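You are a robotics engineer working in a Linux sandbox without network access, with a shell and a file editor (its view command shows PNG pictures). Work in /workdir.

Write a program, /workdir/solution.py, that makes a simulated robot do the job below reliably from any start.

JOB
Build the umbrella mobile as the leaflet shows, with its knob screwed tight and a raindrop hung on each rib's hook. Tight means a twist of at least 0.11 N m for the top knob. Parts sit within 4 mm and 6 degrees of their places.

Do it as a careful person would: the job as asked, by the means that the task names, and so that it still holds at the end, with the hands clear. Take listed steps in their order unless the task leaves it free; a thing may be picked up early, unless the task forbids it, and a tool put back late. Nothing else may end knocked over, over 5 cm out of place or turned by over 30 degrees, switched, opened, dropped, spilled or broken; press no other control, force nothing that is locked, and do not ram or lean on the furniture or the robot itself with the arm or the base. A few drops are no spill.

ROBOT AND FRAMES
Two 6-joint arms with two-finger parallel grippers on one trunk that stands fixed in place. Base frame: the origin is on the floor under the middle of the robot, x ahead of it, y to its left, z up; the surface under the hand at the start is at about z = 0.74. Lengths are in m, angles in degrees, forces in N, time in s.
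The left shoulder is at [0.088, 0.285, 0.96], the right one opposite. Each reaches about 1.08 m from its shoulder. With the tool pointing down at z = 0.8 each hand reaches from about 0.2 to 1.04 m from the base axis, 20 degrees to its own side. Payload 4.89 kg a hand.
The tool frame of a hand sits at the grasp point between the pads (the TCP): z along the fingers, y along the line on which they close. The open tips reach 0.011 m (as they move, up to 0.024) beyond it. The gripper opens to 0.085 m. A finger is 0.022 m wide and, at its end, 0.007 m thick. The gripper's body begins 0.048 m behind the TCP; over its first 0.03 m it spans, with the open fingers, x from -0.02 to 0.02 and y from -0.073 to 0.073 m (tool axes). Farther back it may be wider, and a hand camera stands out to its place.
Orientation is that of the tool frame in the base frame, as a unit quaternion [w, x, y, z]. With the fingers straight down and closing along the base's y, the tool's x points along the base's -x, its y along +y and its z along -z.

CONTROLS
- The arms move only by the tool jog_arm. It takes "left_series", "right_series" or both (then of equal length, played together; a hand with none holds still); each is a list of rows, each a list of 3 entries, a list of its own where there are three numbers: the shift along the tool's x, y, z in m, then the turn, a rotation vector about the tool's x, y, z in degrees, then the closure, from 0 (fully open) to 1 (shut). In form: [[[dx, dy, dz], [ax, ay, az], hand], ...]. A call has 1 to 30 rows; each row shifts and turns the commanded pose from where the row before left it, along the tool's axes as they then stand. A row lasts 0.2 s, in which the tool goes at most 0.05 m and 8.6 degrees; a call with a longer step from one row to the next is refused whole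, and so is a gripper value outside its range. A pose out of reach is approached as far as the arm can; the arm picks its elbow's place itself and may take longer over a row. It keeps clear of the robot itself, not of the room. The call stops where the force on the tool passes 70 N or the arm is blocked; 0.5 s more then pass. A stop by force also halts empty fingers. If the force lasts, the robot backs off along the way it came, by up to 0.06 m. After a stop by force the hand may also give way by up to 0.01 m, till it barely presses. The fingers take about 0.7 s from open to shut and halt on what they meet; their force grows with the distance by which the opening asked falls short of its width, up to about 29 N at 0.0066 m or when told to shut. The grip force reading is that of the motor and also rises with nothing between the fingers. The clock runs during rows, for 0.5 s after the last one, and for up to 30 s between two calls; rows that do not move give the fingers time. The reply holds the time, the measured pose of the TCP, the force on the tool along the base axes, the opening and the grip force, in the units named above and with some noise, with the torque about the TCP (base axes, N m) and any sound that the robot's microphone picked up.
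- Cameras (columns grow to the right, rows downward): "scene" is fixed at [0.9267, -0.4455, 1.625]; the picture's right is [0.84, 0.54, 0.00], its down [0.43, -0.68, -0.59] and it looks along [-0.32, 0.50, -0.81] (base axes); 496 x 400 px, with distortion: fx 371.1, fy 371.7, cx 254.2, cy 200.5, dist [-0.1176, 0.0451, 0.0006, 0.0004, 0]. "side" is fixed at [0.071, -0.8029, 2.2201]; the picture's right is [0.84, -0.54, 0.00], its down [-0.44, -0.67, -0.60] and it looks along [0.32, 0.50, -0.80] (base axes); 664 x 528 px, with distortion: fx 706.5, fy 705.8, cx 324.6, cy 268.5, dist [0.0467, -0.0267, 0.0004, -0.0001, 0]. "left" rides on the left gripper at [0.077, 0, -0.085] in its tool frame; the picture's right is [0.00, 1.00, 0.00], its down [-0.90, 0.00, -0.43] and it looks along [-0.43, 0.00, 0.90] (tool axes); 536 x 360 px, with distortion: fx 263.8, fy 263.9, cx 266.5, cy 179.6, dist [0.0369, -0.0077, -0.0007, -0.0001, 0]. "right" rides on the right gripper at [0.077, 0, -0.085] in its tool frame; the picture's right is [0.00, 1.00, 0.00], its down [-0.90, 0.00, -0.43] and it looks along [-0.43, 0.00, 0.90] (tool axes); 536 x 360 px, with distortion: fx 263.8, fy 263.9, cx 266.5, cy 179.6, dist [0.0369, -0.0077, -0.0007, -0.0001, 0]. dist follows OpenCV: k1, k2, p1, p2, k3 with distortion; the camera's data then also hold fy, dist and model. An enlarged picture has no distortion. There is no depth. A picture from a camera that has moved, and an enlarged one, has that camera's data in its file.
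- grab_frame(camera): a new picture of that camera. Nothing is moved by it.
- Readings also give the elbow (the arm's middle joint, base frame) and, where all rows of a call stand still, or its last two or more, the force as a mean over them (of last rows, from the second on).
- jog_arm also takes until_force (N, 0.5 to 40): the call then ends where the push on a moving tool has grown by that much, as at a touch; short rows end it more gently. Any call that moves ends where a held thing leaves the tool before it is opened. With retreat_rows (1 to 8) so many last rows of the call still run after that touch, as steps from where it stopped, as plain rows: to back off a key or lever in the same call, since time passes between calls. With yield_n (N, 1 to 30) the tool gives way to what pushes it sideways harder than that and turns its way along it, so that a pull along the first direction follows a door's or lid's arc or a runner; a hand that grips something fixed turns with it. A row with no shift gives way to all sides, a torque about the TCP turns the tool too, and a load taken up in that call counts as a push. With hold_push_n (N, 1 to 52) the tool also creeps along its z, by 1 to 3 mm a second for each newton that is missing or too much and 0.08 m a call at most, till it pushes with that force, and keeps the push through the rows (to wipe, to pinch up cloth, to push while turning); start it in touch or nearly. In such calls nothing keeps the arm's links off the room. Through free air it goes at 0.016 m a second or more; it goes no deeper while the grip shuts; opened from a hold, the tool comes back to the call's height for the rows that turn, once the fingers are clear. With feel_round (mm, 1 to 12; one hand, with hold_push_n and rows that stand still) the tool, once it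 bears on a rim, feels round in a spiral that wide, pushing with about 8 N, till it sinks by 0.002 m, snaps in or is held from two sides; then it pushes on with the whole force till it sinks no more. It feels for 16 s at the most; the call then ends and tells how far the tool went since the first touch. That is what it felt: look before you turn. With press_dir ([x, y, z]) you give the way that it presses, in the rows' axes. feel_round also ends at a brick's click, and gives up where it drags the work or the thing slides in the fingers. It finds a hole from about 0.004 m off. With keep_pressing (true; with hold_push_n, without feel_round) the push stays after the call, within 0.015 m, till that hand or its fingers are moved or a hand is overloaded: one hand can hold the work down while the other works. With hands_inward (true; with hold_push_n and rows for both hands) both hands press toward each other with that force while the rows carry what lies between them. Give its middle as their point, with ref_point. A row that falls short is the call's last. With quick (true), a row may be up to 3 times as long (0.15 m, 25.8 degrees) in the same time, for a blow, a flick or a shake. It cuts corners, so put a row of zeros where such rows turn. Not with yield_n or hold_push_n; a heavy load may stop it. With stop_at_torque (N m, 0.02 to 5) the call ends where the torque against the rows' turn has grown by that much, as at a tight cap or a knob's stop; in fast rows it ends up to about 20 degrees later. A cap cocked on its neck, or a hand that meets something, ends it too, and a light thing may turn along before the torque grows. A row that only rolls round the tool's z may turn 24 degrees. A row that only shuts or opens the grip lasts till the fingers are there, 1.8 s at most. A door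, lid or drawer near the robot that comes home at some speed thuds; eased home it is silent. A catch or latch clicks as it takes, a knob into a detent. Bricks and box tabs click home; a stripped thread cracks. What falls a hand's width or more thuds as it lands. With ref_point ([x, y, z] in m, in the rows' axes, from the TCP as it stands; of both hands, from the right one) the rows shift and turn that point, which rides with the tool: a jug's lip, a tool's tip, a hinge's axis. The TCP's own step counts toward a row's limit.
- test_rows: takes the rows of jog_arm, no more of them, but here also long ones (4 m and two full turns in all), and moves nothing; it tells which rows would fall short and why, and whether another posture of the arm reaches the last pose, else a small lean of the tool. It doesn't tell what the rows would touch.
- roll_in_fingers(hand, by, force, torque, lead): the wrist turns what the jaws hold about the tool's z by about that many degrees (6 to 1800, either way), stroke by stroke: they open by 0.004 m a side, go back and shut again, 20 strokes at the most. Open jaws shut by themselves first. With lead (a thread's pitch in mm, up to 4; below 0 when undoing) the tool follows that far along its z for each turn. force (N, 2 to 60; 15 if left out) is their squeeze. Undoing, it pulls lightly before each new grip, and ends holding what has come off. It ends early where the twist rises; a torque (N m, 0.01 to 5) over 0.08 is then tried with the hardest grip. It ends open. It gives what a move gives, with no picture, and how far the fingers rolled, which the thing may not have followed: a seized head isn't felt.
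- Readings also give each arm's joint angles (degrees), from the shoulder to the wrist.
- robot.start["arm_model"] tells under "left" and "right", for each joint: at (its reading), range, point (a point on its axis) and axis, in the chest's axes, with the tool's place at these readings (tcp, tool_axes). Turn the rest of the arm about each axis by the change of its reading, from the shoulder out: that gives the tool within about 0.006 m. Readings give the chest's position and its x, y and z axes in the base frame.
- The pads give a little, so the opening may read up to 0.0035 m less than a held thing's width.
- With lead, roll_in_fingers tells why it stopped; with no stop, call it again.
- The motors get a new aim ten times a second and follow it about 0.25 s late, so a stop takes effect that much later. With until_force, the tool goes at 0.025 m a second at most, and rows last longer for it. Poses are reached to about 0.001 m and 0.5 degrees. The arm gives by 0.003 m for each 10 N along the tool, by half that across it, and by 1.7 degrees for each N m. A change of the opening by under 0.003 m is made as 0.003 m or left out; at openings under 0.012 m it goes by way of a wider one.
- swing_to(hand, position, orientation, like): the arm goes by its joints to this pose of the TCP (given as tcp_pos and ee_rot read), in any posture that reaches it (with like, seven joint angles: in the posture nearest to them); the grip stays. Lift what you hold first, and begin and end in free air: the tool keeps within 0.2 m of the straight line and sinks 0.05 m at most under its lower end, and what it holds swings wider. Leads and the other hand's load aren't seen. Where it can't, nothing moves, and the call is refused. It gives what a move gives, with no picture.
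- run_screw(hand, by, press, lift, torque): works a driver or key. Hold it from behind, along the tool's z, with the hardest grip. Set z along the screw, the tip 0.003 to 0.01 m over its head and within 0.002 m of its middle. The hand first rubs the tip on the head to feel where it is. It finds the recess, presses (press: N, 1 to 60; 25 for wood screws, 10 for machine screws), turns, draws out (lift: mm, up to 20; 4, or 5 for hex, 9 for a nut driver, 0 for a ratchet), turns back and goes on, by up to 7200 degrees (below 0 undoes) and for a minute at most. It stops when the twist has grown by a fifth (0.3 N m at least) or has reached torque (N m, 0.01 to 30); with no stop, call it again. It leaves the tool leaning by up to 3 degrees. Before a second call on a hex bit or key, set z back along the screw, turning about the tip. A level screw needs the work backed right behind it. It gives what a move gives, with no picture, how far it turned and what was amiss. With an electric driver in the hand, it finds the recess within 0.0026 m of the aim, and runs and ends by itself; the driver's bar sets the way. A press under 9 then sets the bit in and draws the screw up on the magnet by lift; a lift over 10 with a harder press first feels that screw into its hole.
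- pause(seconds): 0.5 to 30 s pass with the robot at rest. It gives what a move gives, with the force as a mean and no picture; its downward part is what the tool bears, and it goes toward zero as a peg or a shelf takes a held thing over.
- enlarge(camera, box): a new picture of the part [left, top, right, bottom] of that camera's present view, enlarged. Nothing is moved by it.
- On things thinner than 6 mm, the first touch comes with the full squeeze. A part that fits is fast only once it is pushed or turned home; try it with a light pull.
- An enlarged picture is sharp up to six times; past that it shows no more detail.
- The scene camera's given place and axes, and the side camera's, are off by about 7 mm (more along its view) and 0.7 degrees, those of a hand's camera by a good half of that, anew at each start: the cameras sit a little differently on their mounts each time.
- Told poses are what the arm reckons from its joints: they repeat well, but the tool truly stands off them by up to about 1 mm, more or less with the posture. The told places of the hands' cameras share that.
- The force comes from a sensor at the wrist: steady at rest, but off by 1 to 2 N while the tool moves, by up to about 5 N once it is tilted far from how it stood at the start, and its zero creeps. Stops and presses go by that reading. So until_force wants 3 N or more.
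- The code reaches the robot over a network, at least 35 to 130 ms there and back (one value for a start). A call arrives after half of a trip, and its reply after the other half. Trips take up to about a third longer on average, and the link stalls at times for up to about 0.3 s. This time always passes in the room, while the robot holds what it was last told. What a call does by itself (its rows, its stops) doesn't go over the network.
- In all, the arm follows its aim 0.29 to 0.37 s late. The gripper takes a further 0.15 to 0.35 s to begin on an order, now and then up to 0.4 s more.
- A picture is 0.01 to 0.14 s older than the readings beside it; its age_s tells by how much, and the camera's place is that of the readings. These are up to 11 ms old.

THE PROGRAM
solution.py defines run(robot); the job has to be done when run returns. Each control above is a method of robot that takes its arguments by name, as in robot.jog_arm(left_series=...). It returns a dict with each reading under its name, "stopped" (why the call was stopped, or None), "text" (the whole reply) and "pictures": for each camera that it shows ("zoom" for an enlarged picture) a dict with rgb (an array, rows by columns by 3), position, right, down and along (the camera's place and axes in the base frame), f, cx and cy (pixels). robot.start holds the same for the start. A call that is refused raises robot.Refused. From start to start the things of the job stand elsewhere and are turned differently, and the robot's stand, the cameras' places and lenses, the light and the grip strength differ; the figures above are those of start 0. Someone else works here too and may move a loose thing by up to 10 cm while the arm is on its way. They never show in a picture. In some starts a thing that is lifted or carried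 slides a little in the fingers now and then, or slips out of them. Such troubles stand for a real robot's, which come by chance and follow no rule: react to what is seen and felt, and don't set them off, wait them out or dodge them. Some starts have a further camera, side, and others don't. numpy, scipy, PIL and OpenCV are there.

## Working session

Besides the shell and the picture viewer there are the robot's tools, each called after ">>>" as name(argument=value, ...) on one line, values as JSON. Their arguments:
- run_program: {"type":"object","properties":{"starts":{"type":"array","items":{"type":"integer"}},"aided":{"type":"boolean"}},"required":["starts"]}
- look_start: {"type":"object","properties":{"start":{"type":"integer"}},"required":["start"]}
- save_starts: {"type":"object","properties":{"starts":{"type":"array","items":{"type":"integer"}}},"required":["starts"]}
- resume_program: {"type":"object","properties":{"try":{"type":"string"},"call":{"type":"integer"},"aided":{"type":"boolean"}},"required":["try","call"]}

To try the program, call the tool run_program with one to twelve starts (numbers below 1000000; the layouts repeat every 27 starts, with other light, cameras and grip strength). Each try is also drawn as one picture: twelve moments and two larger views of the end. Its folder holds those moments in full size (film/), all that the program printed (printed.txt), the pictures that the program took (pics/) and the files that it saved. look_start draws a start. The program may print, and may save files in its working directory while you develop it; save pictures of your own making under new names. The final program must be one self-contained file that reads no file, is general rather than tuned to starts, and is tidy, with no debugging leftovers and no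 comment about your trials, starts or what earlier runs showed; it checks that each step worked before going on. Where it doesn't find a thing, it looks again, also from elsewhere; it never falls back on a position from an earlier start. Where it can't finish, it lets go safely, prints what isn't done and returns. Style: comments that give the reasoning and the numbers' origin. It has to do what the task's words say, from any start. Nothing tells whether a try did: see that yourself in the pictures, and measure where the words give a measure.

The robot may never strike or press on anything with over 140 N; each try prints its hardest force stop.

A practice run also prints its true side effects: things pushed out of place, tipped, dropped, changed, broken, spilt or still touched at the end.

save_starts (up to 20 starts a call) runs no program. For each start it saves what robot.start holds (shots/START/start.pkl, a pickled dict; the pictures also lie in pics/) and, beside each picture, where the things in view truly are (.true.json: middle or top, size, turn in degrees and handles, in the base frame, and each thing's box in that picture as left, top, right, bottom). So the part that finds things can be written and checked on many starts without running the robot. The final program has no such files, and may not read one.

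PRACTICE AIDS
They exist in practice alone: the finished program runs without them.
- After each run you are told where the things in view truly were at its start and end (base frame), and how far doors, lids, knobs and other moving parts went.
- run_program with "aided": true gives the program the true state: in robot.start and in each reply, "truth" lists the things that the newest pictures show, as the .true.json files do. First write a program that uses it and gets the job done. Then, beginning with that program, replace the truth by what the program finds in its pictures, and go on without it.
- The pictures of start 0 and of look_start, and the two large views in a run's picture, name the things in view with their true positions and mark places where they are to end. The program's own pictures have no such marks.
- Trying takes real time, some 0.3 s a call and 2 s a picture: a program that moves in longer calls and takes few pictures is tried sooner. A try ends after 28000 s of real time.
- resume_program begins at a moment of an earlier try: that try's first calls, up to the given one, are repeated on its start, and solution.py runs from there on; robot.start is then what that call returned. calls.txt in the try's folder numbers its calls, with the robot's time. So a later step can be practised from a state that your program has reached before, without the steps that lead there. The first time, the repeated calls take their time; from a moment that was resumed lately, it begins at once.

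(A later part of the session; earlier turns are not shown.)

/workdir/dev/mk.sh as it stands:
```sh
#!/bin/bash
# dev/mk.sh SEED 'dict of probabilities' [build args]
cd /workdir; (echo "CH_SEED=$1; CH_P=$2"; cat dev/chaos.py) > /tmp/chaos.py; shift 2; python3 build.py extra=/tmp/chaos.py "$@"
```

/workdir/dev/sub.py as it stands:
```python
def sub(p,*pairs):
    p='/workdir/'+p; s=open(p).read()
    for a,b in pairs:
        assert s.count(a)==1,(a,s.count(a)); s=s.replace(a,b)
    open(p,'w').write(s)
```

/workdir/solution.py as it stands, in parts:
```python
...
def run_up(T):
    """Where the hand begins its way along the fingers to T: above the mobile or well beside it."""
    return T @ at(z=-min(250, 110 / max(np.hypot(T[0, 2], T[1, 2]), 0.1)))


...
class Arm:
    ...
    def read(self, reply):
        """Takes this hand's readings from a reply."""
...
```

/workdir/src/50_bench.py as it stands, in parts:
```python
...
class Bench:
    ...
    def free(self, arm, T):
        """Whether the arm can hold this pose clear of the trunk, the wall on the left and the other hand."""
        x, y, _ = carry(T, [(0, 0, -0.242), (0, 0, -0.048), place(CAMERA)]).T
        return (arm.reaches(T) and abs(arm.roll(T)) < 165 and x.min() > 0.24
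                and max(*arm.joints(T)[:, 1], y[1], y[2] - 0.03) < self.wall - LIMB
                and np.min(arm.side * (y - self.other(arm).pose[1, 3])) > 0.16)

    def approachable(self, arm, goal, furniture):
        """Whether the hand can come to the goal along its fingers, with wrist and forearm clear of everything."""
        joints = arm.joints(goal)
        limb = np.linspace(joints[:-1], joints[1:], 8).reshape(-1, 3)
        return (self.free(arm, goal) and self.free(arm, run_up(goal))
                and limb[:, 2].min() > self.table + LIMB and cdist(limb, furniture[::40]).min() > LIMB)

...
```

>>> run_program(starts=[191,192,193,194,195,196,197,198,199,200,201,202])

```text
start 191: the program ran to its end; ended at 1118 s after 505 calls; force stops 0; side effects: none; picture: runs/033_start191/film.png
truly, at the start (base frame, m): puddle base middle [0.715, -0.019, 0.758], turned -10.0 degrees; plywood duck middle [0.654, -0.343, 0.772], turned -94.0 degrees; plywood duck middle [0.699, -0.346, 0.772], turned -94.0 degrees; plywood splash middle [0.745, -0.349, 0.772], turned -94.0 degrees; plywood splash middle [0.791, -0.352, 0.772], turned -94.0 degrees; mobile mast middle [0.825, -0.221, 0.849], turned -94.0 degrees; slotted hub middle [0.677, -0.224, 0.772], turned -94.0 degrees; umbrella rib middle [0.573, 0.19, 0.782], turned -63.0 degrees; umbrella rib middle [0.605, 0.206, 0.782], turned -63.0 degrees; hanging raindrop middle [0.553, 0.309, 0.781], turned -63.0 degrees; umbrella rib middle [0.637, 0.223, 0.782], turned -63.0 degrees; hanging raindrop middle [0.585, 0.325, 0.781], turned -63.0 degrees; umbrella rib middle [0.669, 0.239, 0.782], turned -63.0 degrees; hanging raindrop middle [0.617, 0.341, 0.781], turned -63.0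 degrees; umbrella rib middle [0.701, 0.255, 0.782], turned -63.0 degrees; hanging raindrop middle [0.649, 0.358, 0.781], turned -63.0 degrees
truly, at the end (base frame, m): puddle base middle [0.685, 0.002, 0.758], turned -10.0 degrees; plywood duck middle [0.717, -0.05, 0.774], turned -10.0 degrees; plywood duck middle [0.624, -0.034, 0.774], turned -10.0 degrees; plywood splash middle [0.735, 0.024, 0.774], turned -10.0 degrees; plywood splash middle [0.633, 0.042, 0.774], turned 169.0 degrees; mobile mast middle [0.678, -0.001, 0.853], turned -69.0 degrees; slotted hub middle [0.678, -0.002, 0.89], turned -70.0 degrees; umbrella rib middle [0.74, -0.012, 0.904], turned -10.0 degrees; hanging raindrop middle [0.781, -0.018, 0.876], turned -100.0 degrees; umbrella rib middle [0.617, 0.009, 0.905], turned 170.0 degrees; hanging raindrop middle [0.577, 0.017, 0.877], turned -100.0 degrees; umbrella rib middle [0.718, 0.046, 0.905], turned 50.0 degrees; hanging raindrop middle [0.744, 0.078, 0.877], turned -40.0 degrees; umbrella rib middle [0.638, -0.049, 0.904], turned -130.0 degrees; hanging raindrop middle [0.612, -0.081, 0.876], turned -40.0 degrees; umbrella rib middle [0.657, 0.056, 0.905], turned 110.0 degrees
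The mobile is built and its knob is tight.

start 192: the program ran to its end; ended at 1235 s after 548 calls; force stops 0; side effects: none; picture: runs/033_start192/film.png
truly, at the start (base frame, m): puddle base middle [0.454, 0.01, 0.758], turned -28.0 degrees; plywood duck middle [0.485, -0.328, 0.772], turned -100.0 degrees; plywood duck middle [0.53, -0.336, 0.772], turned -100.0 degrees; plywood splash middle [0.575, -0.343, 0.772], turned -100.0 degrees; plywood splash middle [0.621, -0.351, 0.772], turned -100.0 degrees; mobile mast middle [0.667, -0.223, 0.849], turned -100.0 degrees; slotted hub middle [0.519, -0.212, 0.772], turned -100.0 degrees; umbrella rib middle [0.521, 0.233, 0.782], turned -92.0 degrees; hanging raindrop middle [0.524, 0.348, 0.781], turned -92.0 degrees; umbrella rib middle [0.557, 0.232, 0.782], turned -92.0 degrees; hanging raindrop middle [0.56, 0.347, 0.781], turned -92.0 degrees; umbrella rib middle [0.592, 0.231, 0.782], turned -92.0 degrees; hanging raindrop middle [0.596, 0.346, 0.781], turned -92.0 degrees; umbrella rib middle [0.628, 0.23, 0.782], turned -92.0 degrees; hanging raindrop middle [0.632, 0.345, 0.781], turned -92.0 degrees; umbrella rib middle [0.664, 0.228, 0.782], turned -92.0 degrees
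truly, at the end (base frame, m): puddle base middle [0.537, 0.006, 0.758], turned -28.0 degrees; plywood duck middle [0.551, -0.054, 0.774], turned -28.0 degrees; plywood duck middle [0.468, -0.01, 0.774], turned -28.0 degrees; plywood splash middle [0.591, 0.011, 0.774], turned 152.0 degrees; plywood splash middle [0.499, 0.059, 0.774], turned 152.0 degrees; mobile mast middle [0.529, 0.005, 0.853], turned -88.0 degrees; slotted hub middle [0.529, 0.005, 0.89], turned -88.0 degrees; umbrella rib middle [0.584, -0.024, 0.904], turned -28.0 degrees; hanging raindrop middle [0.621, -0.045, 0.875], turned 62.0 degrees; umbrella rib middle [0.475, 0.035, 0.906], turned 152.0 degrees; hanging raindrop middle [0.438, 0.053, 0.878], turned 62.0 degrees; umbrella rib middle [0.582, 0.038, 0.904], turned 32.0 degrees; hanging raindrop middle [0.618, 0.059, 0.876], turned 122.0 degrees; umbrella rib middle [0.477, -0.027, 0.905], turned -149.0 degrees; hanging raindrop middle [0.442, -0.049, 0.877], turned 121.0 degrees; umbrella rib middle [0.528, 0.067, 0.905], turned 92.0 degrees
Trouble: the base was not where it had been.
The mobile is built and its knob is tight.

start 193: the program ran to its end; ended at 1184 s after 534 calls; force stops 0; side effects: none; picture: runs/033_start193/film.png
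truly, at the start (base frame, m): puddle base middle [0.597, -0.006, 0.758], turned 111.0 degrees; plywood duck middle [0.586, -0.397, 0.772], turned -56.0 degrees; plywood duck middle [0.624, -0.371, 0.772], turned -56.0 degrees; plywood splash middle [0.662, -0.346, 0.772], turned -56.0 degrees; plywood splash middle [0.701, -0.32, 0.772], turned -56.0 degrees; mobile mast middle [0.647, -0.195, 0.849], turned -56.0 degrees; slotted hub middle [0.531, -0.289, 0.772], turned -56.0 degrees; umbrella rib middle [0.566, 0.257, 0.782], turned -92.0 degrees; hanging raindrop middle [0.57, 0.372, 0.781], turned -92.0 degrees; umbrella rib middle [0.602, 0.256, 0.782], turned -92.0 degrees; hanging raindrop middle [0.606, 0.371, 0.781], turned -92.0 degrees; umbrella rib middle [0.638, 0.254, 0.782], turned -92.0 degrees; hanging raindrop middle [0.642, 0.369, 0.781], turned -92.0 degrees; umbrella rib middle [0.674, 0.253, 0.782], turned -92.0 degrees; hanging raindrop middle [0.678, 0.368, 0.781], turned -92.0 degrees; umbrella rib middle [0.71, 0.252, 0.782], turned -92.0 degrees
truly, at the end (base frame, m): puddle base middle [0.597, -0.006, 0.758], turned 111.0 degrees; plywood duck middle [0.625, 0.048, 0.774], turned 111.0 degrees; plywood duck middle [0.659, -0.039, 0.774], turned 111.0 degrees; plywood splash middle [0.551, 0.026, 0.774], turned 111.0 degrees; plywood splash middle [0.59, -0.071, 0.774], turned 111.0 degrees; mobile mast middle [0.602, -0.01, 0.853], turned -69.0 degrees; slotted hub middle [0.602, -0.01, 0.89], turned -9.0 degrees; umbrella rib middle [0.58, 0.047, 0.905], turned 112.0 degrees; hanging raindrop middle [0.565, 0.087, 0.877], turned -158.0 degrees; umbrella rib middle [0.625, -0.068, 0.904], turned -69.0 degrees; hanging raindrop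 middle [0.639, -0.107, 0.876], turned -159.0 degrees; umbrella rib middle [0.542, -0.001, 0.905], turned 171.0 degrees; hanging raindrop middle [0.498, 0.007, 0.878], turned 81.0 degrees; umbrella rib middle [0.664, -0.02, 0.904], turned -9.0 degrees; hanging raindrop middle [0.71, -0.026, 0.876], turned 81.0 degrees; umbrella rib middle [0.563, -0.058, 0.905], turned -129.0 degrees
The mobile is built and its knob is tight.

start 194: the program ran to its end; ended at 1134 s after 497 calls; force stops 0; side effects: none; picture: runs/033_start194/film.png
truly, at the start (base frame, m): puddle base middle [0.566, -0.037, 0.758], turned 10.0 degrees; plywood duck middle [0.676, -0.32, 0.772], turned -108.0 degrees; plywood duck middle [0.72, -0.334, 0.772], turned -108.0 degrees; plywood splash middle [0.764, -0.348, 0.772], turned -108.0 degrees; plywood splash middle [0.808, -0.362, 0.772], turned -108.0 degrees; mobile mast middle [0.871, -0.241, 0.849], turned -108.0 degrees; slotted hub middle [0.726, -0.21, 0.772], turned -108.0 degrees; umbrella rib middle [0.553, 0.224, 0.782], turned -85.0 degrees; hanging raindrop middle [0.543, 0.339, 0.781], turned -85.0 degrees; umbrella rib middle [0.589, 0.227, 0.782], turned -85.0 degrees; hanging raindrop middle [0.579, 0.342, 0.781], turned -85.0 degrees; umbrella rib middle [0.625, 0.231, 0.782], turned -85.0 degrees; hanging raindrop middle [0.615, 0.345, 0.781], turned -85.0 degrees; umbrella rib middle [0.661, 0.234, 0.782], turned -85.0 degrees; hanging raindrop middle [0.651, 0.348, 0.781], turned -85.0 degrees; umbrella rib middle [0.697, 0.237, 0.782], turned -85.0 degrees
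truly, at the end (base frame, m): puddle base middle [0.566, -0.037, 0.758], turned 10.0 degrees; plywood duck middle [0.614, -0.075, 0.774], turned 10.0 degrees; plywood duck middle [0.521, -0.092, 0.774], turned 10.0 degrees; plywood splash middle [0.606, 0.001, 0.774], turned -170.0 degrees; plywood splash middle [0.504, -0.018, 0.774], turned -170.0 degrees; mobile mast middle [0.561, -0.043, 0.853], turned -50.0 degrees; slotted hub middle [0.561, -0.043, 0.89], turned -50.0 degrees; umbrella rib middle [0.622, -0.032, 0.904], turned 10.0 degrees; hanging raindrop middle [0.667, -0.022, 0.876], turned 100.0 degrees; umbrella rib middle [0.5, -0.054, 0.905], turned -170.0 degrees; hanging raindrop middle [0.455, -0.063, 0.877], turned 99.0 degrees; umbrella rib middle [0.581, 0.015, 0.905], turned 71.0 degrees; hanging raindrop middle [0.595, 0.055, 0.878], turned 161.0 degrees; umbrella rib middle [0.54, -0.102, 0.904], turned -109.0 degrees; hanging raindrop middle [0.525, -0.14, 0.876], turned 161.0 degrees; umbrella rib middle [0.521, 0.004, 0.905], turned 130.0 degrees
The mobile is built and its knob is tight.

start 195: the program ran to its end; ended at 1157 s after 526 calls; force stops 0; side effects: none; picture: runs/033_start195/film.png
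truly, at the start (base frame, m): puddle base middle [0.811, 0.045, 0.758], turned -141.0 degrees; plywood duck middle [0.682, -0.305, 0.772], turned -77.0 degrees; plywood duck middle [0.727, -0.294, 0.772], turned -77.0 degrees; plywood splash middle [0.772, -0.283, 0.772], turned -77.0 degrees; plywood splash middle [0.816, -0.272, 0.772], turned -77.0 degrees; mobile mast middle [0.808, -0.136, 0.849], turned -77.0 degrees; slotted hub middle [0.668, -0.185, 0.772], turned -77.0 degrees; umbrella rib middle [0.757, 0.285, 0.782], turned -80.0 degrees; hanging raindrop middle [0.738, 0.398, 0.781], turned -80.0 degrees; umbrella rib middle [0.793, 0.291, 0.782], turned -80.0 degrees; hanging raindrop middle [0.773, 0.404, 0.781], turned -80.0 degrees; umbrella rib middle [0.828, 0.297, 0.782], turned -80.0 degrees; hanging raindrop middle [0.809, 0.41, 0.781], turned -80.0 degrees; umbrella rib middle [0.864, 0.303, 0.782], turned -80.0 degrees; hanging raindrop middle [0.844, 0.416, 0.781], turned -80.0 degrees; umbrella rib middle [0.899, 0.309, 0.782], turned -80.0 degrees
truly, at the end (base frame, m): puddle base middle [0.671, -0.006, 0.758], turned -141.0 degrees; plywood duck middle [0.612, 0.004, 0.774], turned -140.0 degrees; plywood duck middle [0.685, 0.064, 0.774], turned -141.0 degrees; plywood splash middle [0.656, -0.058, 0.774], turned 40.0 degrees; plywood splash middle [0.736, 0.008, 0.774], turned -141.0 degrees; mobile mast middle [0.674, 0.001, 0.853], turned -84.0 degrees; slotted hub middle [0.674, 0.001, 0.89], turned -80.0 degrees; umbrella rib middle [0.626, -0.039, 0.904], turned -139.0 degrees; hanging raindrop middle [0.595, -0.067, 0.875], turned -49.0 degrees; umbrella rib middle [0.721, 0.041, 0.905], turned 40.0 degrees; hanging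 raindrop middle [0.753, 0.069, 0.878], turned -50.0 degrees; umbrella rib middle [0.685, -0.06, 0.904], turned -79.0 degrees; hanging raindrop middle [0.693, -0.101, 0.876], turned 11.0 degrees; umbrella rib middle [0.662, 0.062, 0.905], turned 102.0 degrees; hanging raindrop middle [0.654, 0.103, 0.877], turned 10.0 degrees; umbrella rib middle [0.732, -0.019, 0.905], turned -19.0 degrees
The mobile is built and its knob is tight.

start 196: the program ran to its end; ended at 1104 s after 505 calls; force stops 0; side effects: none; picture: runs/033_start196/film.png
truly, at the start (base frame, m): puddle base middle [0.735, -0.023, 0.758], turned 178.0 degrees; plywood duck middle [0.634, -0.336, 0.772], turned -76.0 degrees; plywood duck middle [0.678, -0.325, 0.772], turned -76.0 degrees; plywood splash middle [0.723, -0.313, 0.772], turned -76.0 degrees; plywood splash middle [0.768, -0.302, 0.772], turned -76.0 degrees; mobile mast middle [0.759, -0.166, 0.849], turned -76.0 degrees; slotted hub middle [0.618, -0.215, 0.772], turned -76.0 degrees; umbrella rib middle [0.569, 0.276, 0.782], turned -117.0 degrees; hanging raindrop middle [0.621, 0.378, 0.781], turned -117.0 degrees; umbrella rib middle [0.601, 0.259, 0.782], turned -117.0 degrees; hanging raindrop middle [0.653, 0.362, 0.781], turned -117.0 degrees; umbrella rib middle [0.633, 0.243, 0.782], turned -117.0 degrees; hanging raindrop middle [0.685, 0.346, 0.781], turned -117.0 degrees; umbrella rib middle [0.666, 0.227, 0.782], turned -117.0 degrees; hanging raindrop middle [0.717, 0.33, 0.781], turned -117.0 degrees; umbrella rib middle [0.698, 0.211, 0.782], turned -117.0 degrees
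truly, at the end (base frame, m): puddle base middle [0.666, -0.001, 0.758], turned 178.0 degrees; plywood duck middle [0.627, 0.046, 0.774], turned 178.0 degrees; plywood duck middle [0.721, 0.043, 0.774], turned 178.0 degrees; plywood splash middle [0.619, -0.03, 0.774], turned -2.0 degrees; plywood splash middle [0.723, -0.033, 0.774], turned 178.0 degrees; mobile mast middle [0.672, 0.002, 0.853], turned -62.0 degrees; slotted hub middle [0.672, 0.002, 0.89], turned -62.0 degrees; umbrella rib middle [0.61, 0.004, 0.904], turned 178.0 degrees; hanging raindrop middle [0.568, 0.004, 0.876], turned 88.0 degrees; umbrella rib middle [0.734, 0.0, 0.905], turned -1.0 degrees; hanging raindrop middle [0.775, -0.001, 0.877], turned 88.0 degrees; umbrella rib middle [0.639, -0.051, 0.904], turned -121.0 degrees; hanging raindrop middle [0.617, -0.085, 0.876], turned 148.0 degrees; umbrella rib middle [0.704, 0.055, 0.905], turned 58.0 degrees; hanging raindrop middle [0.726, 0.091, 0.877], turned 148.0 degrees; umbrella rib middle [0.701, -0.053, 0.904], turned -62.0 degrees
The mobile is built and its knob is tight.

start 197: the program ran to its end; ended at 1144 s after 526 calls; force stops 0; side effects: none; picture: runs/033_start197/film.png
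truly, at the start (base frame, m): puddle base middle [0.764, 0.067, 0.758], turned 177.0 degrees; plywood duck middle [0.756, -0.214, 0.772], turned -112.0 degrees; plywood duck middle [0.799, -0.231, 0.772], turned -112.0 degrees; plywood splash middle [0.842, -0.248, 0.772], turned -112.0 degrees; plywood splash middle [0.885, -0.264, 0.772], turned -112.0 degrees; mobile mast middle [0.957, -0.149, 0.849], turned -112.0 degrees; slotted hub middle [0.814, -0.107, 0.772], turned -112.0 degrees; umbrella rib middle [0.674, 0.267, 0.782], turned -60.0 degrees; hanging raindrop middle [0.616, 0.366, 0.781], turned -60.0 degrees; umbrella rib middle [0.705, 0.285, 0.782], turned -60.0 degrees; hanging raindrop middle [0.647, 0.385, 0.781], turned -60.0 degrees; umbrella rib middle [0.736, 0.303, 0.782], turned -60.0 degrees; hanging raindrop middle [0.678, 0.403, 0.781], turned -60.0 degrees; umbrella rib middle [0.767, 0.321, 0.782], turned -60.0 degrees; hanging raindrop middle [0.709, 0.421, 0.781], turned -60.0 degrees; umbrella rib middle [0.798, 0.339, 0.782], turned -60.0 degrees
truly, at the end (base frame, m): puddle base middle [0.654, 0.019, 0.758], turned 176.0 degrees; plywood duck middle [0.616, 0.068, 0.774], turned 177.0 degrees; plywood duck middle [0.71, 0.062, 0.774], turned 176.0 degrees; plywood splash middle [0.606, -0.008, 0.774], turned 176.0 degrees; plywood splash middle [0.71, -0.014, 0.774], turned 176.0 degrees; mobile mast middle [0.66, 0.023, 0.853], turned -124.0 degrees; slotted hub middle [0.66, 0.022, 0.89], turned -124.0 degrees; umbrella rib middle [0.598, 0.027, 0.905], turned 176.0 degrees; hanging raindrop middle [0.558, 0.03, 0.877], turned -95.0 degrees; umbrella rib middle [0.722, 0.018, 0.904], turned -4.0 degrees; hanging raindrop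 middle [0.763, 0.016, 0.876], turned -95.0 degrees; umbrella rib middle [0.626, -0.03, 0.904], turned -124.0 degrees; hanging raindrop middle [0.603, -0.063, 0.876], turned -35.0 degrees; umbrella rib middle [0.695, 0.074, 0.905], turned 56.0 degrees; hanging raindrop middle [0.718, 0.11, 0.878], turned -35.0 degrees; umbrella rib middle [0.687, -0.034, 0.904], turned -64.0 degrees
The mobile is built and its knob is tight.

start 198: the program ran to its end; ended at 1242 s after 567 calls; force stops 0; side effects: none; picture: runs/033_start198/film.png
truly, at the start (base frame, m): puddle base middle [0.668, 0.008, 0.758], turned 168.0 degrees; plywood duck middle [0.651, -0.32, 0.772], turned -85.0 degrees; plywood duck middle [0.697, -0.315, 0.772], turned -85.0 degrees; plywood splash middle [0.743, -0.311, 0.772], turned -85.0 degrees; plywood splash middle [0.789, -0.306, 0.772], turned -85.0 degrees; mobile mast middle [0.8, -0.17, 0.849], turned -85.0 degrees; slotted hub middle [0.654, -0.198, 0.772], turned -85.0 degrees; umbrella rib middle [0.528, 0.214, 0.782], turned -71.0 degrees; hanging raindrop middle [0.491, 0.323, 0.781], turned -71.0 degrees; umbrella rib middle [0.562, 0.226, 0.782], turned -71.0 degrees; hanging raindrop middle [0.525, 0.335, 0.781], turned -71.0 degrees; umbrella rib middle [0.596, 0.238, 0.782], turned -71.0 degrees; hanging raindrop middle [0.559, 0.347, 0.781], turned -71.0 degrees; umbrella rib middle [0.63, 0.25, 0.782], turned -71.0 degrees; hanging raindrop middle [0.593, 0.358, 0.781], turned -71.0 degrees; umbrella rib middle [0.664, 0.261, 0.782], turned -71.0 degrees
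truly, at the end (base frame, m): puddle base middle [0.668, 0.008, 0.758], turned 168.0 degrees; plywood duck middle [0.638, 0.061, 0.774], turned 168.0 degrees; plywood duck middle [0.73, 0.042, 0.774], turned 168.0 degrees; plywood splash middle [0.617, -0.011, 0.774], turned -12.0 degrees; plywood splash middle [0.719, -0.033, 0.774], turned 168.0 degrees; mobile mast middle [0.675, 0.011, 0.853], turned -70.0 degrees; slotted hub middle [0.675, 0.01, 0.89], turned -73.0 degrees; umbrella rib middle [0.614, 0.024, 0.904], turned 167.0 degrees; hanging raindrop middle [0.575, 0.033, 0.876], turned -103.0 degrees; umbrella rib middle [0.736, -0.003, 0.905], turned -12.0 degrees; hanging raindrop middle [0.777, -0.013, 0.878], turned -103.0 degrees; umbrella rib middle [0.633, -0.036, 0.904], turned -132.0 degrees; hanging raindrop middle [0.606, -0.066, 0.875], turned -43.0 degrees; umbrella rib middle [0.717, 0.056, 0.906], turned 47.0 degrees; hanging raindrop middle [0.746, 0.086, 0.878], turned -43.0 degrees; umbrella rib middle [0.694, -0.049, 0.904], turned -72.0 degrees
Trouble: the drop 1 has slipped out of the fingers.
The mobile is built and its knob is tight.

start 199: the program ran to its end; ended at 1445 s after 608 calls; force stops 0; side effects: none; picture: runs/033_start199/film.png
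truly, at the start (base frame, m): puddle base middle [0.64, 0.046, 0.758], turned -45.0 degrees; plywood duck middle [0.615, -0.269, 0.772], turned -92.0 degrees; plywood duck middle [0.661, -0.271, 0.772], turned -92.0 degrees; plywood splash middle [0.707, -0.272, 0.772], turned -92.0 degrees; plywood splash middle [0.753, -0.274, 0.772], turned -92.0 degrees; mobile mast middle [0.782, -0.141, 0.849], turned -92.0 degrees; slotted hub middle [0.634, -0.149, 0.772], turned -92.0 degrees; umbrella rib middle [0.747, 0.299, 0.782], turned -93.0 degrees; hanging raindrop middle [0.754, 0.413, 0.781], turned -93.0 degrees; umbrella rib middle [0.783, 0.297, 0.782], turned -93.0 degrees; hanging raindrop middle [0.79, 0.411, 0.781], turned -93.0 degrees; umbrella rib middle [0.819, 0.294, 0.782], turned -93.0 degrees; hanging raindrop middle [0.825, 0.409, 0.781], turned -93.0 degrees; umbrella rib middle [0.855, 0.292, 0.782], turned -93.0 degrees; hanging raindrop middle [0.861, 0.407, 0.781], turned -93.0 degrees; umbrella rib middle [0.891, 0.29, 0.782], turned -93.0 degrees
truly, at the end (base frame, m): puddle base middle [0.64, 0.046, 0.758], turned -46.0 degrees; plywood duck middle [0.635, -0.015, 0.774], turned -46.0 degrees; plywood duck middle [0.569, 0.052, 0.774], turned -46.0 degrees; plywood splash middle [0.693, 0.035, 0.774], turned 134.0 degrees; plywood splash middle [0.62, 0.109, 0.774], turned 134.0 degrees; mobile mast middle [0.633, 0.048, 0.853], turned -46.0 degrees; slotted hub middle [0.632, 0.048, 0.89], turned -46.0 degrees; umbrella rib middle [0.676, 0.003, 0.904], turned -45.0 degrees; hanging raindrop middle [0.704, -0.026, 0.876], turned -135.0 degrees; umbrella rib middle [0.589, 0.092, 0.905], turned 134.0 degrees; hanging raindrop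 middle [0.559, 0.122, 0.877], turned -136.0 degrees; umbrella rib middle [0.692, 0.063, 0.905], turned 14.0 degrees; hanging raindrop middle [0.732, 0.074, 0.877], turned 104.0 degrees; umbrella rib middle [0.572, 0.032, 0.904], turned -166.0 degrees; hanging raindrop middle [0.531, 0.023, 0.876], turned 104.0 degrees; umbrella rib middle [0.649, 0.107, 0.905], turned 74.0 degrees
Trouble: the drop 6 has slipped out of the fingers.
Trouble: the drop 6 has slipped out of the fingers.
The mobile is built and its knob is tight.

start 200: the program ran to its end; ended at 1211 s after 551 calls; force stops 0; side effects: none; picture: runs/033_start200/film.png
truly, at the start (base frame, m): puddle base middle [0.617, -0.001, 0.758], turned 115.0 degrees; plywood duck middle [0.672, -0.37, 0.772], turned -76.0 degrees; plywood duck middle [0.717, -0.359, 0.772], turned -76.0 degrees; plywood splash middle [0.761, -0.348, 0.772], turned -76.0 degrees; plywood splash middle [0.806, -0.337, 0.772], turned -76.0 degrees; mobile mast middle [0.798, -0.201, 0.849], turned -76.0 degrees; slotted hub middle [0.657, -0.25, 0.772], turned -76.0 degrees; umbrella rib middle [0.574, 0.228, 0.782], turned -91.0 degrees; hanging raindrop middle [0.576, 0.343, 0.781], turned -91.0 degrees; umbrella rib middle [0.61, 0.227, 0.782], turned -91.0 degrees; hanging raindrop middle [0.612, 0.342, 0.781], turned -91.0 degrees; umbrella rib middle [0.646, 0.227, 0.782], turned -91.0 degrees; hanging raindrop middle [0.648, 0.342, 0.781], turned -91.0 degrees; umbrella rib middle [0.682, 0.226, 0.782], turned -91.0 degrees; hanging raindrop middle [0.684, 0.341, 0.781], turned -91.0 degrees; umbrella rib middle [0.718, 0.225, 0.782], turned -91.0 degrees
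truly, at the end (base frame, m): puddle base middle [0.617, -0.001, 0.758], turned 115.0 degrees; plywood duck middle [0.641, 0.054, 0.774], turned 115.0 degrees; plywood duck middle [0.681, -0.031, 0.774], turned 115.0 degrees; plywood splash middle [0.57, 0.026, 0.774], turned 115.0 degrees; plywood splash middle [0.615, -0.067, 0.774], turned 115.0 degrees; mobile mast middle [0.623, -0.006, 0.853], turned -65.0 degrees; slotted hub middle [0.623, -0.006, 0.89], turned -64.0 degrees; umbrella rib middle [0.596, 0.05, 0.906], turned 116.0 degrees; hanging raindrop middle [0.578, 0.087, 0.878], turned -154.0 degrees; umbrella rib middle [0.65, -0.062, 0.904], turned -64.0 degrees; hanging raindrop middle [0.668, -0.1, 0.875], turned -154.0 degrees; umbrella rib middle [0.561, -0.002, 0.905], turned 176.0 degrees; hanging raindrop middle [0.519, 0.001, 0.878], turned 86.0 degrees; umbrella rib middle [0.685, -0.011, 0.904], turned -4.0 degrees; hanging raindrop middle [0.726, -0.014, 0.876], turned 86.0 degrees; umbrella rib middle [0.588, -0.058, 0.904], turned -124.0 degrees
The mobile is built and its knob is tight.

start 201: the program ran to its end; ended at 1456 s after 628 calls; force stops 0; side effects: none; picture: runs/033_start201/film.png
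truly, at the start (base frame, m): puddle base middle [0.782, 0.027, 0.758], turned -165.0 degrees; plywood duck middle [0.611, -0.269, 0.772], turned -102.0 degrees; plywood duck middle [0.655, -0.279, 0.772], turned -102.0 degrees; plywood splash middle [0.7, -0.288, 0.772], turned -102.0 degrees; plywood splash middle [0.745, -0.298, 0.772], turned -102.0 degrees; mobile mast middle [0.798, -0.173, 0.849], turned -102.0 degrees; slotted hub middle [0.65, -0.154, 0.772], turned -102.0 degrees; umbrella rib middle [0.734, 0.288, 0.782], turned -102.0 degrees; hanging raindrop middle [0.758, 0.4, 0.781], turned -102.0 degrees; umbrella rib middle [0.769, 0.28, 0.782], turned -102.0 degrees; hanging raindrop middle [0.793, 0.393, 0.781], turned -102.0 degrees; umbrella rib middle [0.804, 0.273, 0.782], turned -102.0 degrees; hanging raindrop middle [0.828, 0.385, 0.781], turned -102.0 degrees; umbrella rib middle [0.84, 0.265, 0.782], turned -102.0 degrees; hanging raindrop middle [0.864, 0.378, 0.781], turned -102.0 degrees; umbrella rib middle [0.875, 0.258, 0.782], turned -102.0 degrees
truly, at the end (base frame, m): puddle base middle [0.661, 0.014, 0.758], turned -165.0 degrees; plywood duck middle [0.611, 0.048, 0.774], turned -165.0 degrees; plywood duck middle [0.701, 0.072, 0.774], turned -166.0 degrees; plywood splash middle [0.624, -0.027, 0.774], turned -166.0 degrees; plywood splash middle [0.725, 0.0, 0.774], turned -166.0 degrees; mobile mast middle [0.666, 0.019, 0.853], turned -45.0 degrees; slotted hub middle [0.666, 0.019, 0.89], turned -46.0 degrees; umbrella rib middle [0.605, 0.004, 0.904], turned -166.0 degrees; hanging raindrop middle [0.565, -0.005, 0.875], turned 104.0 degrees; umbrella rib middle [0.726, 0.035, 0.905], turned 14.0 degrees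; hanging raindrop middle [0.767, 0.044, 0.878], turned -76.0 degrees; umbrella rib middle [0.649, -0.041, 0.904], turned -106.0 degrees; hanging raindrop middle [0.637, -0.08, 0.876], turned 164.0 degrees; umbrella rib middle [0.683, 0.079, 0.905], turned 74.0 degrees; hanging raindrop middle [0.694, 0.12, 0.878], turned 164.0 degrees; umbrella rib middle [0.709, -0.025, 0.905], turned -46.0 degrees
Trouble: the duck 1 did not go home.
Trouble: the drop 2 has slipped out of the fingers.
Trouble: the fingers missed the drop 2.
The mobile is built and its knob is tight.

start 202: the program ran to its end; ended at 1168 s after 503 calls; force stops 0; side effects: none; picture: runs/033_start202/film.png
truly, at the start (base frame, m): puddle base middle [0.699, -0.019, 0.758], turned -87.0 degrees; plywood duck middle [0.771, -0.363, 0.772], turned -75.0 degrees; plywood duck middle [0.816, -0.351, 0.772], turned -75.0 degrees; plywood splash middle [0.86, -0.339, 0.772], turned -75.0 degrees; plywood splash middle [0.904, -0.327, 0.772], turned -75.0 degrees; mobile mast middle [0.893, -0.191, 0.849], turned -75.0 degrees; slotted hub middle [0.754, -0.243, 0.772], turned -75.0 degrees; umbrella rib middle [0.794, 0.218, 0.782], turned -73.0 degrees; hanging raindrop middle [0.759, 0.327, 0.781], turned -73.0 degrees; umbrella rib middle [0.828, 0.228, 0.782], turned -73.0 degrees; hanging raindrop middle [0.794, 0.338, 0.781], turned -73.0 degrees; umbrella rib middle [0.862, 0.239, 0.782], turned -73.0 degrees; hanging raindrop middle [0.828, 0.349, 0.781], turned -73.0 degrees; umbrella rib middle [0.897, 0.25, 0.782], turned -73.0 degrees; hanging raindrop middle [0.862, 0.359, 0.781], turned -73.0 degrees; umbrella rib middle [0.931, 0.26, 0.782], turned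 -73.0 degrees
truly, at the end (base frame, m): puddle base middle [0.679, -0.003, 0.758], turned -87.0 degrees; plywood duck middle [0.636, -0.045, 0.774], turned -87.0 degrees; plywood duck middle [0.631, 0.049, 0.774], turned -87.0 degrees; plywood splash middle [0.712, -0.047, 0.774], turned 93.0 degrees; plywood splash middle [0.707, 0.057, 0.774], turned -87.0 degrees; mobile mast middle [0.675, 0.003, 0.853], turned -90.0 degrees; slotted hub middle [0.676, 0.003, 0.89], turned -88.0 degrees; umbrella rib middle [0.678, -0.06, 0.904], turned -88.0 degrees; hanging raindrop middle [0.68, -0.101, 0.875], turned 2.0 degrees; umbrella rib middle [0.674, 0.065, 0.905], turned 92.0 degrees; hanging raindrop middle [0.673, 0.107, 0.878], turned 2.0 degrees; umbrella rib middle [0.731, -0.027, 0.904], turned -28.0 degrees; hanging raindrop middle [0.768, -0.046, 0.875], turned 62.0 degrees; umbrella rib middle [0.621, 0.032, 0.906], turned 152.0 degrees; hanging raindrop middle [0.584, 0.053, 0.878], turned 62.0 degrees; umbrella rib middle [0.728, 0.036, 0.904], turned 32.0 degrees
The mobile is built and its knob is tight.
```

```bash
cd /workdir; grep -h "hook met" runs/033_*/log.txt | wc -l; grep -h "rolled" runs/033_*/log.txt | grep -i "torque asked\|twist" | cut -c1-160 | head -14; sed -n '/checkpoint duck 1 stored/,/checkpoint duck 2/p' runs/033_start201/log.txt | grep -v guess | cut -c1-150; grep -h "HEARD\|STOPPED" runs/033_*/log.txt | cut -c1-130 | sed 's/^c[0-9]* p[0-9]* t[0-9]* //' | sort | uniq -c | sort -rn | head
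```

```text
1
c351 p77 t838 rolled  1.0]]fingers rolled: 278.0strokes: 4stopped: the twist at the wrist rose to the torque asked for 27.8
c390 p92 t925 rolled  1.0]]fingers rolled: 243.0strokes: 4stopped: the twist at the wrist rose to the torque asked for 27.3
c369 p76 t873 rolled  1.0]]fingers rolled: 249.0strokes: 4stopped: the twist at the wrist rose to the torque asked for 25.4
c337 p76 t827 rolled  1.0]]fingers rolled: 237.0strokes: 4stopped: the twist at the wrist rose to the torque asked for 27.9
c373 p79 t871 rolled  1.0]]fingers rolled: 273.0strokes: 4stopped: the twist at the wrist rose to the torque asked for 27.2
c348 p77 t820 rolled  1.0]]fingers rolled: 209.0strokes: 4stopped: the twist at the wrist rose to the torque asked for 28.9
c368 p77 t858 rolled  1.0]]fingers rolled: 240.0strokes: 4stopped: the twist at the wrist rose to the torque asked for 29
c356 p79 t824 rolled  1.0]]fingers rolled: 264.0strokes: 4stopped: the twist at the wrist rose to the torque asked for 25.6
c340 p76 t844 rolled  1.0]]fingers rolled: 240.0strokes: 4stopped: the twist at the wrist rose to the torque asked for 28.3
c395 p76 t915 rolled  1.0]]fingers rolled: 239.0strokes: 4stopped: the twist at the wrist rose to the torque asked for 27
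c389 p81 t907 rolled  1.0]]fingers rolled: 253.0strokes: 4stopped: the twist at the wrist rose to the torque asked for 28.2
c347 p79 t866 rolled  1.0]]fingers rolled: 248.0strokes: 4stopped: the twist at the wrist rose to the torque asked for 27.7
c53 p18 t118 == checkpoint duck 1 stored
c56 p19 t129 follow tray [-0.13 -2.15  0.34  0.    0.    0.02] [[0.63]]
c59 p19 t134 gripped duck 1 3.9 4 [ 0.04  0.28 -0.16]
c60 p19 t136 lifted 0.06
c61 p19 t138 bring low 1
c64 p20 t144 pad [-0.48  0.   -0.38 -0.    0.    0.  ] [[0.58]]
c64 p20 t144 inspect duck 1 [-0.15  0.   -0.19  0.    0.06  0.  ] [0.72]
c64 p20 t144 bring low 1
c67 p21 t147 follow base [-0.11  0.19 -0.03  0.    0.   -0.08] [[0.57]]
c70 p21 t153 felt duck 1 6 [0. 0. 0. 0. 0. 0.] True [ 0.76 -0.03  6.89] [0.  0.4 0.8]
c73 p21 t157 felt duck 1 6 (1.1, 0, 0, 0, 0, 0) True [0.93 0.12 7.29] [0.6 1.3 1.1]
c78 p21 t164 felt duck 1 6 (-1.1, 0, 0, 0, 0, 0) True [-1.21  0.38  7.29] [-4.5 -1.4  0.8]
c83 p21 t171 felt duck 1 6 (0, 1.1, 0, 0, 0, 0) True [ 0.34 -0.76  7.09] [ 0.4  3.3 -0.4]
c88 p21 t178 felt duck 1 6 (0, -1.1, 0, 0, 0, 0) True [-0.23  0.95  7.09] [ 1.2 -3.7  0.4]
c89 p21 t180 TROUBLE the duck 1 did not go home
c96 p22 t192 pad [-0.25  0.    0.07  0.    0.   -0.  ] [[0.43]]
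c96 p22 t192 inspect duck 1 [ 0.06  0.    6.6   0.    1.43 -0.  ] [0.7]
c99 p23 t198 follow base [-0.55 -0.56  0.01  0.    0.   -0.42] [[0.58]]
c103 p23 t205 felt duck 1 6 [0. 0. 0. 0. 0. 0.] True [ 0.75 -0.31  0.22] [0.3 1.1 1.2]
c107 p24 t211 confirm duck 1 left [0.54 0.26] [[0.77]] 0.564
c107 p24 t211 == checkpoint duck 2 stored
     12 STOPPED roll_in_fingers the twist at the wrist rose to the torque asked for
      1 STOPPED jog_arm stopped in row 9 (left hand): the held thing left the tool; the commanded pose is now the measured
      1 STOPPED jog_arm stopped in row 8 (left hand): the held thing left the tool; the commanded pose is now the measured
      1 STOPPED jog_arm stopped in row 14 (left hand): the held thing left the tool; the commanded pose is now the measured 
      1 STOPPED jog_arm stopped in row 12 (left hand): the held thing left the tool; the commanded pose is now the measured 
      1 HEARD heard: thudstopped in row 8 (left hand): the held thing lef
      1 HEARD heard: thudstopped in row 14 (left hand): the held thing le
      1 HEARD heard: thudstopped in row 12 (left hand): the held thing le
      1 HEARD heard: thud, thudstopped in row 9 (left hand): the held thi
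```

```bash
cd /workdir && grep -H "not where it had been" runs/*/log.txt | sed 's/runs.//; s/.log.txt:/ /; s/TROUBLE the//; s/was not where it had been//' | tr '\n' ';'; echo; echo; for s in 198 199 201; do echo == $s; grep -v guess runs/033_start$s/log.txt | awk '/slipped/{p=1} /checkpoint/{p=0} p' | grep -v "find \|wall\|pad \|STOPPED\|HEARD" | cut -c1-140; done
```

```text
017_start37 c22 p9 t41  base ;018_start31 c23 p8 t43  base ;020_start59 c24 p9 t44  base ;022_start114 c16 p5 t33  base ;022_start114 c29 p10 t62  base ;022_start114 c42 p15 t91  base ;022_start114 c55 p20 t120  base ;022_start114 c68 p25 t149  base ;022_start114 c81 p30 t178  base ;022_start114 c94 p35 t207  base ;022_start114 c107 p40 t236  base ;022_start114 c120 p45 t265  base ;022_start114 c133 p50 t293  base ;022_start114 c146 p55 t322  base ;022_start114 c159 p60 t351  base ;026_start142 c49 p15 t107  base ;028_start165 c22 p8 t47  base ;029_start167 c26 p9 t53  base ;033_start192 c36 p14 t78  base ;

== 198
c382 p87 t861 TROUBLE the drop 1 has slipped out of the fingers
c397 p93 t902 locate drop 1 [0.57 0.12 0.77] 0.995 [551.66 164.82 749.92 -48.54  95.09 -94.91]
c403 p96 t918 closer drop 1 [0.57 0.15 0.75] 0.761 [551.54 164.81 749.85  81.49  42.74  41.46]
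c403 p96 t918 gather drop 1 left 181 2.37 33.8 [ -0.75  20.99  17.57  73.42  62.93 -60.68] False
c407 p96 t938 reached True -0.0377 [ 1.2 -0.5  1.8]
c409 p96 t941 gripped drop 1 34.1 33.8 [ 1.65 -0.41  0.54]
c410 p96 t943 lifted 0.87
c415 p98 t953 inspect drop 1 [-0.27 -0.86 -1.77 -1.64  2.97  4.16] [0.82 0.68]
c415 p98 t953 pass drop 1 20 0.527 4 [ -3.12   0.    70.67   0.   168.     0.  ] -72.7 -9.53
c422 p98 t973 gripped drop 1 3.9 4 [ 2.59 -0.13  3.22]
c428 p99 t989 inspect drop 1 [ 1.03 -0.    1.45 -0.    0.15 -0.  ] [0.77]
c431 p100 t996 rib [ 0.41 -0.57  0.17 -0.36  0.3   0.35] [0.78]
c439 p101 t1010 confirm drop 1 right [0.23 0.06] [[0.75]] 0.629
== 199
c470 p103 t1108 TROUBLE the drop 6 has slipped out of the fingers
c485 p109 t1143 locate drop 6 [0.94 0.4  0.77] 0.978 [936.85 404.32 761.73   0.28   0.14 -92.78]
c491 p112 t1154 closer drop 6 [0.94 0.4  0.79] 0.913 [936.93 404.3  761.86   0.09  -0.04 -92.82]
c491 p112 t1154 gather drop 6 left 25 2.83 33.9 [   0.    -12.85   27.64 -110.45  110.45   29.51] False
c495 p112 t1171 reached False -2.97 [-0.5  0.1  2.9]
c497 p112 t1174 gripped drop 6 33.7 33.9 [ 0.04 -0.21  2.01]
c498 p112 t1176 lifted -0.03
c503 p114 t1188 inspect drop 6 [-0.1  -0.56  0.65 -1.   -0.06 -1.86] [0.72 0.81]
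c503 p114 t1188 pass drop 6 126 12.7 66 [ 10.18   4.66  33.   -62.71 -78.65  78.65] -0.455 139
c511 p114 t1214 gripped drop 6 66.3 66 [ 2.71 -1.77  0.42]
c518 p116 t1230 inspect drop 6 [-0.55  0.25 -0.02  1.72  1.82 -0.54] [0.78 0.7 ]
c518 p116 t1230 pass drop 6 107 7.32 33.7 [  5.75 -15.47  24.59 -89.66  79.81  78.9 ] 91 2.23
c525 p116 t1252 gripped drop 6 33.3 33.7 [-1.4   1.13 -0.02]
c530 p116 t1267 TROUBLE the drop 6 has slipped out of the fingers
c544 p122 t1301 locate drop 6 [ 0.56 -0.02  0.77] 0.619 [ 422.33 -135.87  741.11  -91.56   -4.64    9.01]
c551 p125 t1324 closer drop 6 [ 0.42 -0.11  0.74] 0.606 [ 422.47 -135.76  741.64  -89.37   -9.      3.67]
c551 p125 t1324 gather drop 6 right 349 2.66 34 [  1.51 -20.94  17.42 -67.13  75.37  78.95] False
c555 p125 t1341 reached True 0.0288 [0.4 0.3 0.1]
c557 p125 t1344 gripped drop 6 34 34 [ 0.46 -0.15 -1.1 ]
c558 p125 t1346 lifted 0.5
c563 p127 t1356 inspect drop 6 [-0.43 -0.19  0.53 -5.39  1.7   0.12] [0.59 0.44]
c563 p127 t1356 pass drop 6 20 0.274 4 [   3.12    0.     70.67   -0.   -168.     -0.  ] 80.6 12.8
c570 p127 t1377 gripped drop 6 4.4 4 [-2.13  1.   -0.28]
c576 p128 t1393 inspect drop 6 [-1.15 -0.    0.41 -0.    0.31  0.  ] [0.77]
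c579 p129 t1400 rib [-1.27 -0.52  0.48  0.21  0.    0.75] [0.86]
c587 p130 t1412 confirm drop 6 right [1.06 0.39] [[0.94]] 0.566
== 201
c434 p91 t994 TROUBLE the drop 2 has slipped out of the fingers
c449 p97 t1032 locate drop 2 [0.75 0.04 0.77] 0.651 [ 734.08   98.33  758.18 -112.82    1.18   64.86]
c456 p100 t1056 closer drop 2 [0.72 0.12 0.75] 0.646 [ 734.38   98.83  758.3  -112.9     1.03   64.7 ]
c456 p100 t1056 gather drop 2 left 12 5.33 34.5 [ -6.37 -21.13   4.78 -42.62  83.28  92.75] False
c459 p100 t1074 reached True 0.217 [-0.3 -0.9  1.5]
c461 p100 t1077 gripped drop 2 23.2 34.5 [0.23 0.7  1.31]
c462 p100 t1079 TROUBLE the fingers missed the drop 2
c478 p106 t1120 locate drop 2 [0.72 0.12 0.77] 0.667 [ 731.87  101.91  757.01    2.38 -111.51  -63.38]
c484 p109 t1137 closer drop 2 [0.71 0.12 0.75] 0.861 [ 731.86  102.09  757.52 -111.41   -2.42   61.78]
c484 p109 t1137 gather drop 2 left 17 5.31 35.6 [ -8.44 -17.15   6.23 -35.42  90.43  98.47] False
c488 p109 t1155 reached True 0.34 [ 0.  -0.5  0.9]
c490 p109 t1158 gripped drop 2 34.7 35.6 [-0.29 -0.63  1.05]
c491 p109 t1164 lifted 0.14
c496 p111 t1176 inspect drop 2 [-1.21  2.02  1.24  1.15 -5.05  5.41] [0.77 0.68]
c496 p111 t1176 pass drop 2 18 0.529 4 [  0.   0.  71. 180.   0.   0.] -114 -6.97
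c502 p111 t1196 gripped drop 2 3.9 4 [-0.33  0.65 -0.24]
c508 p112 t1216 inspect drop 2 [ 0.6  -0.    0.54  0.   -0.21 -0.  ] [0.53]
c511 p113 t1225 rib [-0.26  0.29  0.35  0.09 -0.85  0.19] [0.82]
c519 p114 t1240 confirm drop 2 right [2.52 0.02] [[0.81]] 0.639
```

```bash
cd /workdir && python3 - <<'E'
exec(open('/workdir/dev/sub.py').read())
sub('src/50_bench.py',
("""        return (self.free(arm, goal) and self.free(arm, run_up(goal))
                and limb""","""        # On a way straight down there is room to lean, should its upper end be out of reach.
        return (self.free(arm, goal) and (goal[2, 2] < -0.99 or self.free(arm, run_up(goal)))
                and limb"""))
E
dev/mk.sh 34 "dict(duck=.15,splash=.15,mast=.25,hub=.25,rib=.22,cap=.25,knob=.25,drop=.22)"
```

```text
2222 lines
```

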